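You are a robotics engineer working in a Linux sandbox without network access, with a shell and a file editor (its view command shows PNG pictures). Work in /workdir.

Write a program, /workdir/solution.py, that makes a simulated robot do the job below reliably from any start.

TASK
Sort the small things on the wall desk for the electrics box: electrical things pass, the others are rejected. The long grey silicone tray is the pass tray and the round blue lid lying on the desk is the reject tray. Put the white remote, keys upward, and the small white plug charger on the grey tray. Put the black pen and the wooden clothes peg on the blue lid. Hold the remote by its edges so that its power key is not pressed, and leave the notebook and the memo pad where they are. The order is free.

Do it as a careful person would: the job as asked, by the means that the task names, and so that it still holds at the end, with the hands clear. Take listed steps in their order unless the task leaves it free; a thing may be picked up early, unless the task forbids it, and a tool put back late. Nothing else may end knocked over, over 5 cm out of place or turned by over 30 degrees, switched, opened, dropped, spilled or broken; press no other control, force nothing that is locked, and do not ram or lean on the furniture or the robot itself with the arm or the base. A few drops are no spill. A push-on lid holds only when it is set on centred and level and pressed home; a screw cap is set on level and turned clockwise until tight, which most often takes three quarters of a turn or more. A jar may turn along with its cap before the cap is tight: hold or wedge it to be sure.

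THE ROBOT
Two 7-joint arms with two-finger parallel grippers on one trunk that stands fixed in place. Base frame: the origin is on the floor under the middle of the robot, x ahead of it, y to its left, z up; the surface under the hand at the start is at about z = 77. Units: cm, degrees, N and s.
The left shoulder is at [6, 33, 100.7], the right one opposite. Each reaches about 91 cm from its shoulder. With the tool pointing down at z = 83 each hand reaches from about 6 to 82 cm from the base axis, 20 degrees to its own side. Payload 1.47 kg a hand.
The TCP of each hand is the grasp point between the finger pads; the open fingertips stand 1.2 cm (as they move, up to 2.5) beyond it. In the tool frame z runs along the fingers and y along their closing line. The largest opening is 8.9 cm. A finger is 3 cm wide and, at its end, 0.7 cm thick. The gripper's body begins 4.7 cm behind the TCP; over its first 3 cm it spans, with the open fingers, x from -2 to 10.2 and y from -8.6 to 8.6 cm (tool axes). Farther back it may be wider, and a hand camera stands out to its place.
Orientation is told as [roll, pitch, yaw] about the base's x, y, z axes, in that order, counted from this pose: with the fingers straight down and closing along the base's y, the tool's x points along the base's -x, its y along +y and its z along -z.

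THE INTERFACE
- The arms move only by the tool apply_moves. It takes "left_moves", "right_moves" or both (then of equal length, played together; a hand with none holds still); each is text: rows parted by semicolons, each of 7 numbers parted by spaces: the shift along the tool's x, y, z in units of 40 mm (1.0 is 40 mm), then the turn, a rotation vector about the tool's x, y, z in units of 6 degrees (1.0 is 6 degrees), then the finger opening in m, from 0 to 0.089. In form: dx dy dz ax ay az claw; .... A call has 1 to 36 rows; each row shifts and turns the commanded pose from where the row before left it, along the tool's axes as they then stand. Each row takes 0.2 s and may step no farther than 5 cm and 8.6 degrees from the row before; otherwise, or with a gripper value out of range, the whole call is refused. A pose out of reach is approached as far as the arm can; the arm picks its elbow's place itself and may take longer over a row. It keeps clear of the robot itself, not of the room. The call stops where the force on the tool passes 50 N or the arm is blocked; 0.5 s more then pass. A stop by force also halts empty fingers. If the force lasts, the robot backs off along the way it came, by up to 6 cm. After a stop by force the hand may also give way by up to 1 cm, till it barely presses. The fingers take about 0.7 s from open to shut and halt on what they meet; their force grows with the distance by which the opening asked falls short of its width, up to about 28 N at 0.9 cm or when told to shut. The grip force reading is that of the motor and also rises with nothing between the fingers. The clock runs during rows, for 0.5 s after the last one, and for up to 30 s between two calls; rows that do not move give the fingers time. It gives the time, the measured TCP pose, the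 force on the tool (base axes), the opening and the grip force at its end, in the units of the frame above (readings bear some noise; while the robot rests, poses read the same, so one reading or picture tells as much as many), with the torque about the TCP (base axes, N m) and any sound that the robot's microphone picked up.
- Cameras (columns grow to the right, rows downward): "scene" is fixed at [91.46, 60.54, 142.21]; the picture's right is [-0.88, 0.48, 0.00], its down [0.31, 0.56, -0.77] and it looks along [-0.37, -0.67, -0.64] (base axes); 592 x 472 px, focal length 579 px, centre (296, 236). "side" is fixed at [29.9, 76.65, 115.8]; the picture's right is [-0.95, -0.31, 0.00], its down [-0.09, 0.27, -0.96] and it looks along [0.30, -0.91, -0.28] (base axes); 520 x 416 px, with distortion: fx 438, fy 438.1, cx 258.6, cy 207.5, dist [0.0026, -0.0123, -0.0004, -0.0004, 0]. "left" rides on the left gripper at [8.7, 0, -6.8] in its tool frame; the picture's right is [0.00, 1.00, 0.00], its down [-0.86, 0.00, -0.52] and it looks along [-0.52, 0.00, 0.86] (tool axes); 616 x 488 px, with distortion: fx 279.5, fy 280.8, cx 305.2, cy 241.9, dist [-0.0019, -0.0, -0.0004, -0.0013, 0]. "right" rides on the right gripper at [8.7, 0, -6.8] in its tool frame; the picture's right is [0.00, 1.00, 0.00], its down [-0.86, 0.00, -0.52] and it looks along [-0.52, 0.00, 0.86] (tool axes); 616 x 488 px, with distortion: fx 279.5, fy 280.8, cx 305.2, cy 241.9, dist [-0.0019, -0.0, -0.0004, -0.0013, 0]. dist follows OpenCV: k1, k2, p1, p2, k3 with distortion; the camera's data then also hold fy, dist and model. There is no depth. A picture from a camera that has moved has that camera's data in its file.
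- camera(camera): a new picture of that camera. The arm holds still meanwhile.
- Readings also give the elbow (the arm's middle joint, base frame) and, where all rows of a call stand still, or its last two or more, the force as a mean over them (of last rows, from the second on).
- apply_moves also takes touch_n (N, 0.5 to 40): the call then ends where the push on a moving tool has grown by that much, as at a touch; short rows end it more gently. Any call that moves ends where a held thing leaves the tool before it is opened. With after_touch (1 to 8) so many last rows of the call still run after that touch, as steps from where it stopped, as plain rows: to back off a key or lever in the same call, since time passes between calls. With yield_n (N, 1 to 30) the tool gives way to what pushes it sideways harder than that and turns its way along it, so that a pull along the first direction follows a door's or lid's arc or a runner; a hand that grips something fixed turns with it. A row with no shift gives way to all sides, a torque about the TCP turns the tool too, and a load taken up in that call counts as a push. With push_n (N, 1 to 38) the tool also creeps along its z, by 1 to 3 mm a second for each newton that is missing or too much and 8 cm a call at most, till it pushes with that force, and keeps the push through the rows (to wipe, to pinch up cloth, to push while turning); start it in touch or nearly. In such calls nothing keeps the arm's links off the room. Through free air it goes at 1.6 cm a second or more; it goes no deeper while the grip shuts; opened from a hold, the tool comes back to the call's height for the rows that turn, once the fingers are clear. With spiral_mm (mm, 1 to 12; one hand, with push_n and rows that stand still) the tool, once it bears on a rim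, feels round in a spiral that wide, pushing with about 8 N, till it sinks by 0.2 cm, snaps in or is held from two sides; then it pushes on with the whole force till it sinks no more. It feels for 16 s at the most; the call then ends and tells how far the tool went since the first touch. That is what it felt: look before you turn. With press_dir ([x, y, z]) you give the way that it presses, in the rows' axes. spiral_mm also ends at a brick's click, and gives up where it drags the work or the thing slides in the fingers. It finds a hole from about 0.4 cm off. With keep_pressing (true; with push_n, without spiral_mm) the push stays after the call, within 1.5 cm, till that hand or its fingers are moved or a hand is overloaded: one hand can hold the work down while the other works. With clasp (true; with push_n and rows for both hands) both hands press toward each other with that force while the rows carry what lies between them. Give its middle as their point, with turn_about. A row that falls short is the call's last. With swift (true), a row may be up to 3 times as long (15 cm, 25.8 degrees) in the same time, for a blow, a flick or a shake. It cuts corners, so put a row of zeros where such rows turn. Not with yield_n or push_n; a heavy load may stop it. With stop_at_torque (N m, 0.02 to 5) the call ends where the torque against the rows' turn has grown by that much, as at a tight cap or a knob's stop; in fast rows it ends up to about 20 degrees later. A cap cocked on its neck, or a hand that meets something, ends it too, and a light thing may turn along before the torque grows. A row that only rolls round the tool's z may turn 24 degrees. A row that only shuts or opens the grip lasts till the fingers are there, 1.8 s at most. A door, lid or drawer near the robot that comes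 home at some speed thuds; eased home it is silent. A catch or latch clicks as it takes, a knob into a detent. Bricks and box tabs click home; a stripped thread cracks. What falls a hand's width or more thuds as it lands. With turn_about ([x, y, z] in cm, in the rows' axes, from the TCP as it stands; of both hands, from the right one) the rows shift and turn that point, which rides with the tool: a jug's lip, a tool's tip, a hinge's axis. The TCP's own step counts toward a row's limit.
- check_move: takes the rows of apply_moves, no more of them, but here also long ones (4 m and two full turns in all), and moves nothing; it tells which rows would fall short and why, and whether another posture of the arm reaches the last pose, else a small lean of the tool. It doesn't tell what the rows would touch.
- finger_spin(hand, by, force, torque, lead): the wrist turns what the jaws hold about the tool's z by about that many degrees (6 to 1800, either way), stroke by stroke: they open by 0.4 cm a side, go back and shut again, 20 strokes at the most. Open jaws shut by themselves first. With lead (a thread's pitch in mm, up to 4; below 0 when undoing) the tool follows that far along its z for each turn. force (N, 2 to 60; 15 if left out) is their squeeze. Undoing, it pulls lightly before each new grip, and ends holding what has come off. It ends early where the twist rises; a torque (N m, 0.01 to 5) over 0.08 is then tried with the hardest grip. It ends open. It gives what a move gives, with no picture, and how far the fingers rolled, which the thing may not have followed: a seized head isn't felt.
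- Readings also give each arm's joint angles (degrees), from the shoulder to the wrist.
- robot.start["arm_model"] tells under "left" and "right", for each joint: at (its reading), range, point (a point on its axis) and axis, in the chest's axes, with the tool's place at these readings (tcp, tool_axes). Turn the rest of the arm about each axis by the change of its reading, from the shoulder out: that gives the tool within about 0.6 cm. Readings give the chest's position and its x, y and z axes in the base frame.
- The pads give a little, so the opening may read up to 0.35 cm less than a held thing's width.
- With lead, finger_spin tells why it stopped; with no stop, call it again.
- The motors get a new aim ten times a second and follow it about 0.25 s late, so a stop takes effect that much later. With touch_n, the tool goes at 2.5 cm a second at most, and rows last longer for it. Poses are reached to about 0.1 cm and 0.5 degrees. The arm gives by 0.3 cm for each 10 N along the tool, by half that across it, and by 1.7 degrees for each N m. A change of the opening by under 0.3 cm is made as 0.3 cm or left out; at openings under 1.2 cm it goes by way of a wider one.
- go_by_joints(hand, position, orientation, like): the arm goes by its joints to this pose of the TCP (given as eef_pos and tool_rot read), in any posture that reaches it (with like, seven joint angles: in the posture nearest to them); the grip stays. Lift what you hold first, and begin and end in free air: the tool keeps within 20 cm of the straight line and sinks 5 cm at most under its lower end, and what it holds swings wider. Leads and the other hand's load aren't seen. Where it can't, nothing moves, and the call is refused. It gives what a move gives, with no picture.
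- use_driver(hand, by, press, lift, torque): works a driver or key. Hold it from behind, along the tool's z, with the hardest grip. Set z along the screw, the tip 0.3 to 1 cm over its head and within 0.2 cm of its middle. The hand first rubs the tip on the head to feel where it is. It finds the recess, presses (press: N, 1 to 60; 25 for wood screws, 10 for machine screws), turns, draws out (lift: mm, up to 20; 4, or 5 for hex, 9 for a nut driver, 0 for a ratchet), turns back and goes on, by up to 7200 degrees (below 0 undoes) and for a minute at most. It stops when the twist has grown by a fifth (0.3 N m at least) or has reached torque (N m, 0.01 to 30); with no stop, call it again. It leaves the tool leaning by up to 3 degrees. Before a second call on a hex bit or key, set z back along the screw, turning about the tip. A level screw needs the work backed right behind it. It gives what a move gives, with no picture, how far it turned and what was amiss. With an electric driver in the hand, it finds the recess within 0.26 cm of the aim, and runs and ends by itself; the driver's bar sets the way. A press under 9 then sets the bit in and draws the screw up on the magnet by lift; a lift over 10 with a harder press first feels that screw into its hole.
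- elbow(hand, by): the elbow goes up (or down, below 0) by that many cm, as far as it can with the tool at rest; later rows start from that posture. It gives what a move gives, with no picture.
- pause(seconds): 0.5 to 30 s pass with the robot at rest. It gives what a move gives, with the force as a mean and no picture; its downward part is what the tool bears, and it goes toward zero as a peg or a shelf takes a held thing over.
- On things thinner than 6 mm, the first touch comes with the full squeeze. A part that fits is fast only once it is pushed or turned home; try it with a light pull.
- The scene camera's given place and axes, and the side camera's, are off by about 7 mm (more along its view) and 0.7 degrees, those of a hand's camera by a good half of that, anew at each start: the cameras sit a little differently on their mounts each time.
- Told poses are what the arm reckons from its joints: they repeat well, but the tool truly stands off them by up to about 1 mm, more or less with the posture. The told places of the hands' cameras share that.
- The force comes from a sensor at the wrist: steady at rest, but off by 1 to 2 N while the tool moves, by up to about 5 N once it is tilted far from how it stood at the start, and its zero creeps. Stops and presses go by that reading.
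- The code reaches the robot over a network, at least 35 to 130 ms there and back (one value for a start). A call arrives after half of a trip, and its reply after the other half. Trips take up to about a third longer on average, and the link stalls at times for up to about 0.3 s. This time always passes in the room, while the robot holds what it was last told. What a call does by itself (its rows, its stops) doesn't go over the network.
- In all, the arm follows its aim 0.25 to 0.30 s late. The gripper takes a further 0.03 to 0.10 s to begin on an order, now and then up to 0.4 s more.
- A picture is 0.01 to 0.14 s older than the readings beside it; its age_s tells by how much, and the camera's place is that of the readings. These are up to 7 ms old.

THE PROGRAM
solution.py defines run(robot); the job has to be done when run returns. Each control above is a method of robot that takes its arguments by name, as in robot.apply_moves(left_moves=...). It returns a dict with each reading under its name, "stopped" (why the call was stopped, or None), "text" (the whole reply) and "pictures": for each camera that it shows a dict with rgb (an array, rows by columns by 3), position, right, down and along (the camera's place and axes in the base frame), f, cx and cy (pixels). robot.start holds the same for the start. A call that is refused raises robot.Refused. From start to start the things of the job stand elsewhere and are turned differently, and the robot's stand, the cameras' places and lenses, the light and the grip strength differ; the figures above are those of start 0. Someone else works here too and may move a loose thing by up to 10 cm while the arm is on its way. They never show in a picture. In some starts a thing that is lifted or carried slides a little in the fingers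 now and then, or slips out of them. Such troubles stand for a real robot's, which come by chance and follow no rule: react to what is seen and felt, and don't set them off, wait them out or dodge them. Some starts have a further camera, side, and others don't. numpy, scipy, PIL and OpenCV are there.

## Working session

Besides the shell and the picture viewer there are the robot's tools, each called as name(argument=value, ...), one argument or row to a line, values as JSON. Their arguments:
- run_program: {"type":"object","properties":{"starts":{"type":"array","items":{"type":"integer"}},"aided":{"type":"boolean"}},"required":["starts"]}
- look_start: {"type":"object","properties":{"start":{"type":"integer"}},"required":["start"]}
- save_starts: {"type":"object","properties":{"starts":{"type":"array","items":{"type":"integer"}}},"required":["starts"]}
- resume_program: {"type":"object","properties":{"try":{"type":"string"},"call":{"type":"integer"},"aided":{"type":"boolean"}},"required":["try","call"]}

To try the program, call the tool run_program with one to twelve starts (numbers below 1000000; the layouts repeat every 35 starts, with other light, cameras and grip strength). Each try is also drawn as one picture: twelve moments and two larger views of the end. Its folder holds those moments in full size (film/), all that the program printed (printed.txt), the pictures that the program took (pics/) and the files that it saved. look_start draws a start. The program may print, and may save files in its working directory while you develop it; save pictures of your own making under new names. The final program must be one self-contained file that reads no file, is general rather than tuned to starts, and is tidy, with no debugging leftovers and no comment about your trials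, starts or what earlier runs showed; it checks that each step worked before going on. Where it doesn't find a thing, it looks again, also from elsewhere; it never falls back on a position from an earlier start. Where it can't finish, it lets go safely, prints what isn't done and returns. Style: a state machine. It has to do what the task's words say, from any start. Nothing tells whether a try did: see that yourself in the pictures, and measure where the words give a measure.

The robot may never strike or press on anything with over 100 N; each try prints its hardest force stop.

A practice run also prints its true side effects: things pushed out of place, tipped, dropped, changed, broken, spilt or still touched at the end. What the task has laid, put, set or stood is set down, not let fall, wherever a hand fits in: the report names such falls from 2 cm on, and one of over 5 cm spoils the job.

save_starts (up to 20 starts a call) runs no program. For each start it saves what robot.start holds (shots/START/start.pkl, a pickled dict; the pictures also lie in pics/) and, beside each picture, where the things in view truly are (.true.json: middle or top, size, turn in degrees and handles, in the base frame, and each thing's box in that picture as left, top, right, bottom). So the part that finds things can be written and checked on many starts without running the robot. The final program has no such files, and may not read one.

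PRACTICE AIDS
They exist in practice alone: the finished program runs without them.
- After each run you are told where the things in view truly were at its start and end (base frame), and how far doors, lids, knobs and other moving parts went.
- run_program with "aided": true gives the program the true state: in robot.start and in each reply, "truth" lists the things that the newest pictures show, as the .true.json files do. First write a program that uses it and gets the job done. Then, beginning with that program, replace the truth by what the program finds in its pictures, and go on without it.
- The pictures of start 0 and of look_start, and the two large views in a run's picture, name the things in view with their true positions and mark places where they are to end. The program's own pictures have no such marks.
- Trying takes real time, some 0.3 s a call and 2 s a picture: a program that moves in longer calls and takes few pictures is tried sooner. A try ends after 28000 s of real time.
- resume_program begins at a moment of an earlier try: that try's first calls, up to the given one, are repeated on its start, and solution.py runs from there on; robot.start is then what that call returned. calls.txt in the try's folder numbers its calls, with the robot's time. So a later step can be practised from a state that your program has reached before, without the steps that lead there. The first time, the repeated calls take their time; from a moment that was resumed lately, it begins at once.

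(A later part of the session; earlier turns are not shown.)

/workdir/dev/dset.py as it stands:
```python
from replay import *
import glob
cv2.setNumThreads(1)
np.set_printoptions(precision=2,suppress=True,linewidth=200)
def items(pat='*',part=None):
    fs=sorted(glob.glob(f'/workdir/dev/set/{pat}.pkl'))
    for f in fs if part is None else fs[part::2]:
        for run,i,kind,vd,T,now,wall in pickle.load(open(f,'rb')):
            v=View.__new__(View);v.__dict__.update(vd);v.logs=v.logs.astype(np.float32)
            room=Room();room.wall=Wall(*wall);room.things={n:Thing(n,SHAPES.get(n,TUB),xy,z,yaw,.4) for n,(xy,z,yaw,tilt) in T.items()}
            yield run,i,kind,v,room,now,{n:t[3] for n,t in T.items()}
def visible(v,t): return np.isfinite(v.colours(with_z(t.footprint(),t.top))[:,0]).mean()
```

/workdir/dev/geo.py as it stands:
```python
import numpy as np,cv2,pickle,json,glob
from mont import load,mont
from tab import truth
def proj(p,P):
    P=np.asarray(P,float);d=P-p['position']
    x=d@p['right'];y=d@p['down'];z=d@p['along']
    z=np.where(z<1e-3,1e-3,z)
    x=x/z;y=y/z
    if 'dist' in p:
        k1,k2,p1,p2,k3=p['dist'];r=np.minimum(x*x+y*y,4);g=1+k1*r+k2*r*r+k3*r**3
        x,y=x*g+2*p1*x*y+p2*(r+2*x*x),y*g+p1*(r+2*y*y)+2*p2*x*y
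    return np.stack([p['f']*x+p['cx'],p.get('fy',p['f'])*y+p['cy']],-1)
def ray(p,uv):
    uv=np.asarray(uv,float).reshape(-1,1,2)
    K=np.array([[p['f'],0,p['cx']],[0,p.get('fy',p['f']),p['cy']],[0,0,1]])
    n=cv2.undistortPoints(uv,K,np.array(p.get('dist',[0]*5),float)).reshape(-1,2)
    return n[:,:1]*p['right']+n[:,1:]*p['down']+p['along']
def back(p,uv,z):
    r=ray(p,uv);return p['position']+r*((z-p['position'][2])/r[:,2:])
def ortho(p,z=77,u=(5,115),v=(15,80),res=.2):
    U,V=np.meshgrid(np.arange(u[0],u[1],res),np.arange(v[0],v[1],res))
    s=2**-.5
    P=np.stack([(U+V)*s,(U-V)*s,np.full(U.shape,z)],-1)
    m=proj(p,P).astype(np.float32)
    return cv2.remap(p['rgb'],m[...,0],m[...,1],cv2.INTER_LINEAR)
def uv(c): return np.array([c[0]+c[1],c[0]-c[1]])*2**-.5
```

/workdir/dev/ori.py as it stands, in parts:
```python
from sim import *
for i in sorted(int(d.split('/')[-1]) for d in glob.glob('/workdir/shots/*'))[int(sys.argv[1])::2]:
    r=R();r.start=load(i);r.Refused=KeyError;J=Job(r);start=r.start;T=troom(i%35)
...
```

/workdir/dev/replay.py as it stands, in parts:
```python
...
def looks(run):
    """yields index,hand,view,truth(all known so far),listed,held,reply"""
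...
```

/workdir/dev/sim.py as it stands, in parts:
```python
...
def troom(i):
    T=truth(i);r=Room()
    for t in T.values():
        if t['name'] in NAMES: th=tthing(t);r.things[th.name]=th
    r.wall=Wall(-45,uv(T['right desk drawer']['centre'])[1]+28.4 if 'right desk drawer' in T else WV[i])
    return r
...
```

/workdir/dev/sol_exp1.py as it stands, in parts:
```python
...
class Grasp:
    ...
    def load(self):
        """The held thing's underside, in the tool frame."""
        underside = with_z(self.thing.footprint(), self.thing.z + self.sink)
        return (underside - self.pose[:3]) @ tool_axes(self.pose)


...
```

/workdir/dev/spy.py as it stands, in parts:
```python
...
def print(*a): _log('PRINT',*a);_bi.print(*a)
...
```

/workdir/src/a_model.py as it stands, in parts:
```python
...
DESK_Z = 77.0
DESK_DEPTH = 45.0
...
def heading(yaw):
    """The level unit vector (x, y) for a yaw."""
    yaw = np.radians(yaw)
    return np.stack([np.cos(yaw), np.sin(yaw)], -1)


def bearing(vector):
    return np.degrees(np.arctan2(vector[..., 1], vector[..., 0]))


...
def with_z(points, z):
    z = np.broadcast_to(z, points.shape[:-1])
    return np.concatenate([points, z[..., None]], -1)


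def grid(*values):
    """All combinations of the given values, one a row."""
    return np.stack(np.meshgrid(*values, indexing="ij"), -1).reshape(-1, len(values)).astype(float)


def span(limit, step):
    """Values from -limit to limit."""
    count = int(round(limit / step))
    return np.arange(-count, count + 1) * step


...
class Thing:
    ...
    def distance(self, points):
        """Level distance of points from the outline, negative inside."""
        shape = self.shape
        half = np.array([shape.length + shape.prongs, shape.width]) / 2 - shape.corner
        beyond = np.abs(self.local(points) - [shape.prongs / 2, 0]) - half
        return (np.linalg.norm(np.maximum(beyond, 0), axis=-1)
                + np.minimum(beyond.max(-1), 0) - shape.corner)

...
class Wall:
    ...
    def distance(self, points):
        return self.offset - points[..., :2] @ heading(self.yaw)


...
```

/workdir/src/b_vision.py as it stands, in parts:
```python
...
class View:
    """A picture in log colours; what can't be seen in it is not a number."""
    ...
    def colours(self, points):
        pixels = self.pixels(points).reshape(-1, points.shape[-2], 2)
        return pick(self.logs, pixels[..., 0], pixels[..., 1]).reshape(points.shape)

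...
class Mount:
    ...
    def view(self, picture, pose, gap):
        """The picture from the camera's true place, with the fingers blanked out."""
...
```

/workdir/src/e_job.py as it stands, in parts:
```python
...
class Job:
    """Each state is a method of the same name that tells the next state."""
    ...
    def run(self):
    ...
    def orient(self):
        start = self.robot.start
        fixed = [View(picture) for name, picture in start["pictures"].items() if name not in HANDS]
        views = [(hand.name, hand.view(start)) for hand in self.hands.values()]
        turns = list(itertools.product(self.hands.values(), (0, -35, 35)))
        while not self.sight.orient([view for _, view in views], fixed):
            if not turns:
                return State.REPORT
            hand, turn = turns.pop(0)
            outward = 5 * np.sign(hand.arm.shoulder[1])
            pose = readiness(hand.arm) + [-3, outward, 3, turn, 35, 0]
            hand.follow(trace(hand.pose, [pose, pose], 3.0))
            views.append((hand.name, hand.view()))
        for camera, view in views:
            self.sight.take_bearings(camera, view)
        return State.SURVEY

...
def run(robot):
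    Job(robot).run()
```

View /workdir/dev/m.png

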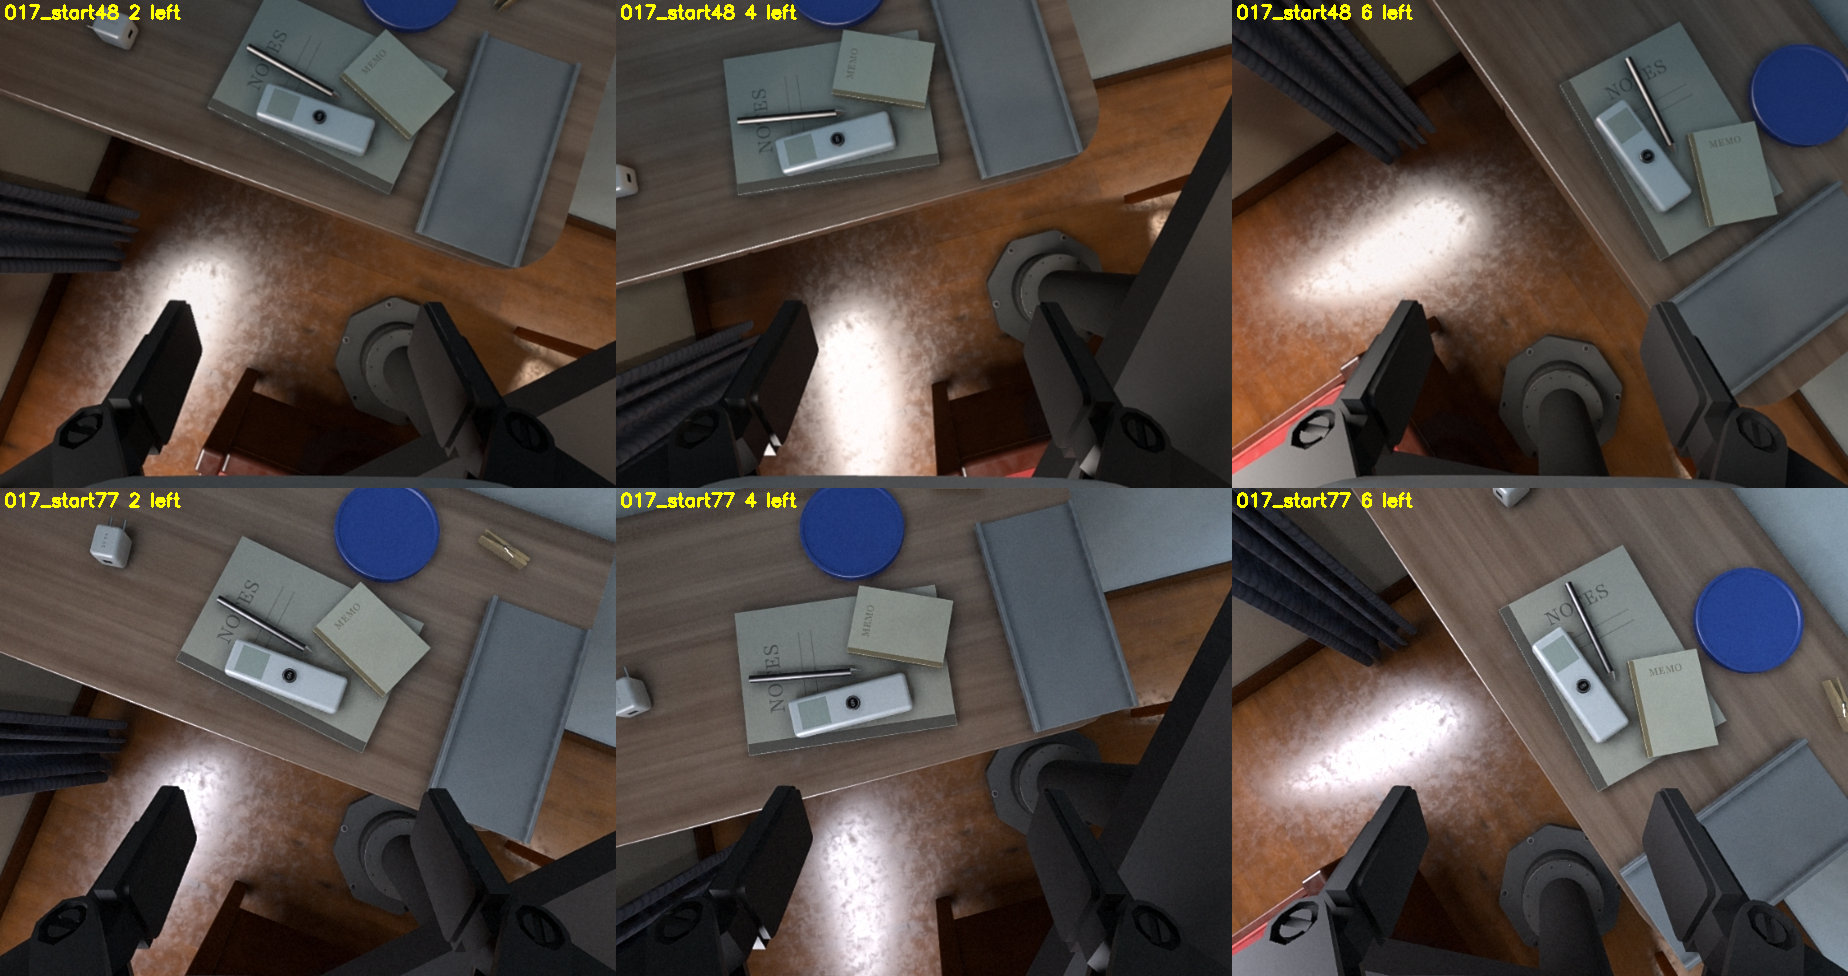

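```bash
cd /workdir/dev && cat > wall2.py <<'E'
from sim import *
def steps(view,lines,pivot,far):
    reach=1.5
    inward, along = heading(lines[:, :1]), heading(lines[:, :1] + 90)
    xy = lines[:, 1:, None] * inward + (along @ pivot + span(50, 2.5))[..., None] * along
    grain = view.grain(xy)
    reach = np.clip(2.5 * grain, reach, 2.0)[..., None]
    desk,*wall=(view.colours(with_z(xy + beyond * inward, DESK_Z))[..., 1] for beyond in (-reach, reach, reach + 3,*[reach+f for f in far]))
    w=np.minimum(wall[0],wall[1])
    for x in wall[2:]: w=np.fmin(w,x)+0*w
    s=np.tanh((w-desk)/.25)
    return np.where(grain<1,np.maximum(s,-.2),np.nan)
def score(tag,views,T):
    lid=T.things['lid'];out=[]
    lines = grid(bearing(lid.xy) + span(90, 2), np.arange(6, DESK_DEPTH - 8));true=(np.abs(lines[:,0]+45)<12)&(np.abs(lines[:,1]-T.wall.distance(lid.xy))<6)
    lines[:, 1] += heading(lines[:, 0]) @ lid.xy
    for far in((),(10,20)):
        S=np.array([steps(v,lines,lid.xy,far) for v in views])
        a=np.nansum(S,(0,2));b=np.nansum(S-.35,(0,2));c=np.nansum(S-.35,2).max(0)
        out.append('  '.join('%5.1f/%5.1f'%(x[true].max(),x[~true].max()) for x in(a,b,c)))
    print(tag.ljust(12),' | '.join(out),flush=True)
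part=int(sys.argv[1])
for i in sorted(int(d.split('/')[-1]) for d in glob.glob('/workdir/shots/*'))[part::2]:
    r=R();r.start=load(i);r.Refused=KeyError;J=Job(r);start=r.start;T=troom(i%35)
    score(f'H {i}',[h.view(start) for h in J.hands.values()],T)
    for n in('scene','side'): score(f'{n} {i}',[View(start['pictures'][n])],T)
for run in('017_start48','017_start77','017_start47','016_start43','016_start44','016_start46','016_start47','016_start48')[part::2]:
    score('F '+run[2:3]+run[-2:],[v for i,h,v,*_ in looks(run) if 0<i<=(6 if run<'017' or run[-2:]!='47' else 4)*(2 if run<'017' else 1)],troom(int(run[-2:])%35))
E
(python wall2.py 0 > o0.txt & python wall2.py 1 > o1.txt; wait); cat o0.txt o1.txt | grep -E '^(H|F)' | sort -k1,1 -k2n; cat o0.txt o1.txt | grep -E '^scene' | sort -k2n | head -20;  cat o0.txt o1.txt | grep -E '^side' | sort -k2n | head -10
```

```text
F 643         13.3/ 19.6    1.4/  3.7    2.5/  3.1 |  13.3/ 19.2    1.4/  3.5    2.5/  3.1
F 644         17.0/ 19.3    3.8/  3.6    3.4/  3.7 |  16.9/ 19.0    3.8/  3.6    3.3/  3.7
F 646         19.9/ 17.0    5.9/  0.3    3.9/  3.5 |  19.7/ 17.0    5.7/  0.3    3.9/  3.5
F 647          8.1/ 13.1   -0.3/  3.6    2.2/  3.2 |   8.1/ 13.0   -0.3/  3.5    2.2/  3.2
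F 648          9.6/ 15.8    1.6/  3.2    2.9/  3.3 |   9.6/ 15.8    1.6/  3.2    2.9/  3.3
F 747          0.1/  9.5    0.0/  0.4    0.0/  0.7 |   0.1/  7.6    0.0/  0.4    0.0/  0.7
F 748          0.9/ 13.2    0.5/  0.5    0.5/  1.1 |   0.9/ 11.0    0.5/  0.5    0.5/  1.0
F 777          9.5/ 12.7    5.6/  1.5    3.5/  2.1 |   9.5/  6.3    5.6/  1.5    3.5/  2.1
H 0           30.4/  9.9   14.5/ -0.8   11.9/  1.7 |  30.4/  9.9   14.4/ -1.0   11.8/  1.7
H 1           30.7/ 12.3   15.4/  0.1   10.5/  2.1 |  30.5/ 11.6   15.1/  0.0   10.4/  1.8
H 2           27.8/ 10.5   13.5/  0.2    8.3/  1.0 |  26.2/ 10.5   11.9/  0.2    8.1/  1.0
H 3           36.5/ 11.7   18.7/ -3.0    9.8/  0.2 |  35.5/ 11.7   17.7/ -3.0    9.8/  0.1
H 4           31.3/ 10.9   15.6/ -2.2    9.3/  0.7 |  30.4/  9.6   14.7/ -2.3    8.8/  0.6
H 5           27.4/ 11.6   12.6/  0.0    8.6/  1.8 |  27.1/ 11.3   12.3/  0.0    8.4/  1.8
H 6           32.8/ 10.5   16.3/ -3.6   10.8/  1.2 |  29.7/  8.8   12.9/ -4.5    7.6/  0.9
H 7           23.9/  9.4   11.0/ -0.8    7.3/  1.8 |  23.3/  9.2   10.4/ -0.8    6.9/  1.8
H 8           26.9/ 10.4   12.2/ -3.6    9.6/  1.7 |  26.7/  9.8   12.0/ -4.5    9.4/  1.7
H 9           23.7/  8.7   11.4/  0.0    6.5/  1.6 |  22.4/  8.7   10.2/  0.0    5.8/  1.6
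H 10          22.8/ 10.5   11.6/ -2.8    7.4/  1.4 |  22.3/  9.5   11.1/ -2.9    7.2/  1.2
H 11          34.4/ 10.4   16.9/ -3.1   12.7/  1.1 |  33.8/  9.4   16.3/ -3.3   12.3/  1.1
H 12          28.3/ 11.8   13.3/  2.4    7.1/  2.4 |  27.7/ 11.4   12.6/  2.3    6.6/  2.3
H 13          28.4/ 10.1   13.3/  1.3    7.2/  1.6 |  27.3/  8.5   12.3/  1.2    6.6/  1.2
H 14          22.9/ 12.0    6.5/ -3.2    7.1/ -0.7 |  20.6/ 10.0    3.8/ -6.7    5.2/ -0.8
H 15          14.8/  8.9    6.4/  0.7    4.4/  1.5 |  14.4/  8.5    6.0/  0.3    4.0/  1.5
H 16          24.7/  9.7   10.5/  0.0    5.9/  1.4 |  23.3/  8.6    9.0/  0.0    5.4/  1.4
H 17          32.0/ 10.8   16.2/ -0.9    9.8/  0.6 |  31.3/  9.8   15.5/ -1.1    9.2/  0.4
H 18          28.1/  9.1   13.3/ -0.5    9.9/  1.6 |  27.7/  9.1   13.0/ -1.0    9.7/  1.6
H 19          29.7/ 11.2   11.1/ -3.1    7.2/  0.3 |  28.5/ 10.3    9.9/ -3.3    6.9/  0.3
H 70          23.6/  9.2   11.3/ -0.2    9.8/  1.5 |  23.6/  9.2   11.3/ -0.7    9.7/  1.5
H 71          20.0/  8.7    8.6/  0.0    7.9/  1.4 |  19.8/  8.1    8.4/  0.0    7.7/  1.4
H 72          37.3/ 10.8   19.5/  0.9   12.9/  1.5 |  36.9/ 10.5   19.0/  0.6   12.8/  1.4
H 73          27.1/ 10.4   12.8/  0.1    7.5/  1.3 |  26.3/  9.3   12.0/  0.0    7.1/  1.3
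H 74          36.7/ 12.1   18.5/  0.4    9.4/  1.6 |  35.4/ 11.4   17.2/ -0.0    8.8/  1.0
H 75          30.8/ 11.2   15.7/  0.0   11.8/  2.3 |  29.0/  8.8   13.9/  0.0    9.9/  2.3
H 76          39.5/ 12.6   20.3/ -4.2   10.6/  0.0 |  38.6/ 10.0   19.4/ -4.6   10.0/  0.0
H 77          34.4/ 10.5   16.2/ -2.3   11.0/  1.8 |  33.9/  9.8   15.7/ -2.3   10.9/  1.8
H 78          34.9/ 13.1   16.9/ -0.0   11.6/  2.2 |  34.9/ 13.1   16.9/ -0.0   11.5/  2.2
H 79          37.6/ 11.8   20.1/ -3.7   10.3/  0.0 |  36.1/ 10.6   18.6/ -4.1   10.1/  0.0
H 80          23.3/ 10.3   11.1/ -1.1    6.4/  1.9 |  22.0/  8.3    9.7/ -1.2    5.4/  1.8
H 81          30.4/ 11.7   11.2/ -4.4    8.4/  0.5 |  27.8/ 10.5    8.9/ -5.6    7.4/  0.0
H 82          29.8/  9.9   14.4/ -0.7   10.4/  1.4 |  28.8/  8.6   13.4/ -1.7   10.0/  1.4
H 83          22.2/  8.8    9.2/  0.8    8.1/  1.8 |  22.1/  7.7    9.1/  0.1    8.0/  1.8
H 84          24.7/  9.8    7.6/  0.0    6.0/  1.0 |  23.6/  8.5    6.7/  0.0    5.6/  1.0
H 85          22.1/  9.3   10.5/  0.0    9.6/  0.9 |  21.5/  7.7    9.9/  0.0    9.0/  0.9
H 86          29.8/ 10.2   15.0/  0.2    9.0/  0.7 |  28.8/  9.0   14.1/  0.2    8.6/  0.7
H 87          36.0/ 10.1   17.8/ -2.3   11.5/  1.0 |  35.8/  9.8   17.6/ -2.7   11.4/  1.0
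H 88          29.2/  9.7   13.5/ -2.2   11.3/  1.3 |  29.1/  9.0   13.3/ -2.9   11.2/  1.3
H 89          26.7/  8.7   10.6/  1.6    7.9/  2.0 |  26.0/  7.5    9.9/  1.5    7.5/  2.0
scene 0       20.8/  6.5    9.3/  0.0    9.3/  0.0 |  20.8/  6.5    9.3/  0.0    9.3/  0.0
scene 1       23.7/  6.5   12.2/  1.9   12.2/  1.9 |  23.7/  6.5   12.2/  1.9   12.2/  1.9
scene 2       25.7/  8.1   12.7/  0.8   12.7/  0.8 |  25.5/  8.0   12.5/  0.8   12.5/  0.8
scene 3       24.3/  8.6   10.0/ -1.8   10.0/ -1.8 |  23.9/  8.6    9.6/ -2.4    9.6/ -2.4
scene 4       26.6/  7.2   12.2/ -7.2   12.2/ -7.2 |  26.2/  6.5   11.9/ -7.9   11.9/ -7.9
scene 5       23.9/  6.8   11.6/  1.8   11.6/  1.8 |  23.9/  6.7   11.6/  1.8   11.6/  1.8
scene 6       28.4/  6.3   14.8/ -3.9   14.8/ -3.9 |  27.7/  5.6   14.1/ -4.7   14.1/ -4.7
scene 7       27.2/  9.1   13.6/ -0.9   13.6/ -0.9 |   5.4/  3.5   -8.3/ -0.9   -8.3/ -0.9
scene 8        3.8/  5.1   -9.9/ -5.9   -9.9/ -5.9 |  -1.0/  1.7  -14.6/ -5.9  -14.6/ -5.9
scene 9       26.1/  6.9   12.5/ -0.7   12.5/ -0.7 |  26.1/  5.7   12.4/ -1.1   12.4/ -1.1
scene 10      20.8/  7.0    8.7/  0.0    8.7/  0.0 |  20.8/  6.8    8.7/  0.0    8.7/  0.0
scene 11      22.8/  9.6    8.5/ -4.7    8.5/ -4.7 |  21.7/  3.6    7.4/-10.7    7.4/-10.7
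scene 12      20.7/  8.1    7.4/ -1.9    7.4/ -1.9 |  20.7/  7.5    7.4/ -2.2    7.4/ -2.2
scene 13      20.8/  6.1    8.9/  0.0    8.9/  0.0 |  20.7/  6.1    8.8/  0.0    8.8/  0.0
scene 14      16.8/  6.6    4.6/  1.2    4.6/  1.2 |  16.5/  5.9    4.2/  1.2    4.2/  1.2
scene 15      24.2/  6.5   11.9/  0.3   11.9/  0.3 |  24.1/  6.1   11.9/  0.3   11.9/  0.3
scene 16      18.7/  6.0    7.2/  0.0    7.2/  0.0 |  18.2/  5.3    6.7/  0.0    6.7/  0.0
scene 17      18.5/  6.3    6.6/  0.0    6.6/  0.0 |  18.5/  6.3    6.6/  0.0    6.6/  0.0
scene 18      24.5/  8.0   10.5/ -6.3   10.5/ -6.3 |  24.5/  8.0   10.5/ -6.3   10.5/ -6.3
scene 19      18.8/  7.5    6.6/  0.0    6.6/  0.0 |  18.8/  6.6    6.6/  0.0    6.6/  0.0
side 0        19.9/  6.7    8.0/  0.0    8.0/  0.0 |  18.5/  6.4    6.6/  0.0    6.6/  0.0
side 1        21.4/  7.0    7.1/  0.0    7.1/  0.0 |  20.8/  5.2    6.4/  0.0    6.4/  0.0
side 2        20.3/  9.3    8.7/  0.0    8.7/  0.0 |  19.7/  8.9    8.2/  0.0    8.2/  0.0
side 3         2.1/  4.5    0.0/  2.7    0.0/  2.7 |   0.2/  2.1    0.0/  0.2    0.0/  0.2
side 4        24.7/  7.0   12.9/  2.6   12.9/  2.6 |  22.0/  7.0   10.3/  2.6   10.3/  2.6
side 5        23.2/  6.6   13.1/  0.1   13.1/  0.1 |  22.7/  6.5   12.6/  0.1   12.6/  0.1
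side 6        10.4/  7.5    5.1/  3.3    5.1/  3.3 |  10.3/  6.6    4.5/  2.4    4.5/  2.4
side 7        10.5/  4.7    4.5/  1.0    4.5/  1.0 |  10.4/  4.7    4.5/  0.9    4.5/  0.9
side 8         1.4/  2.4    0.0/  0.0    0.0/  0.0 |   1.4/  1.7    0.0/  0.0    0.0/  0.0
side 9        19.2/  7.1    5.1/  0.0    5.1/  0.0 |  17.8/  5.1    3.8/  0.0    3.8/  0.0
```

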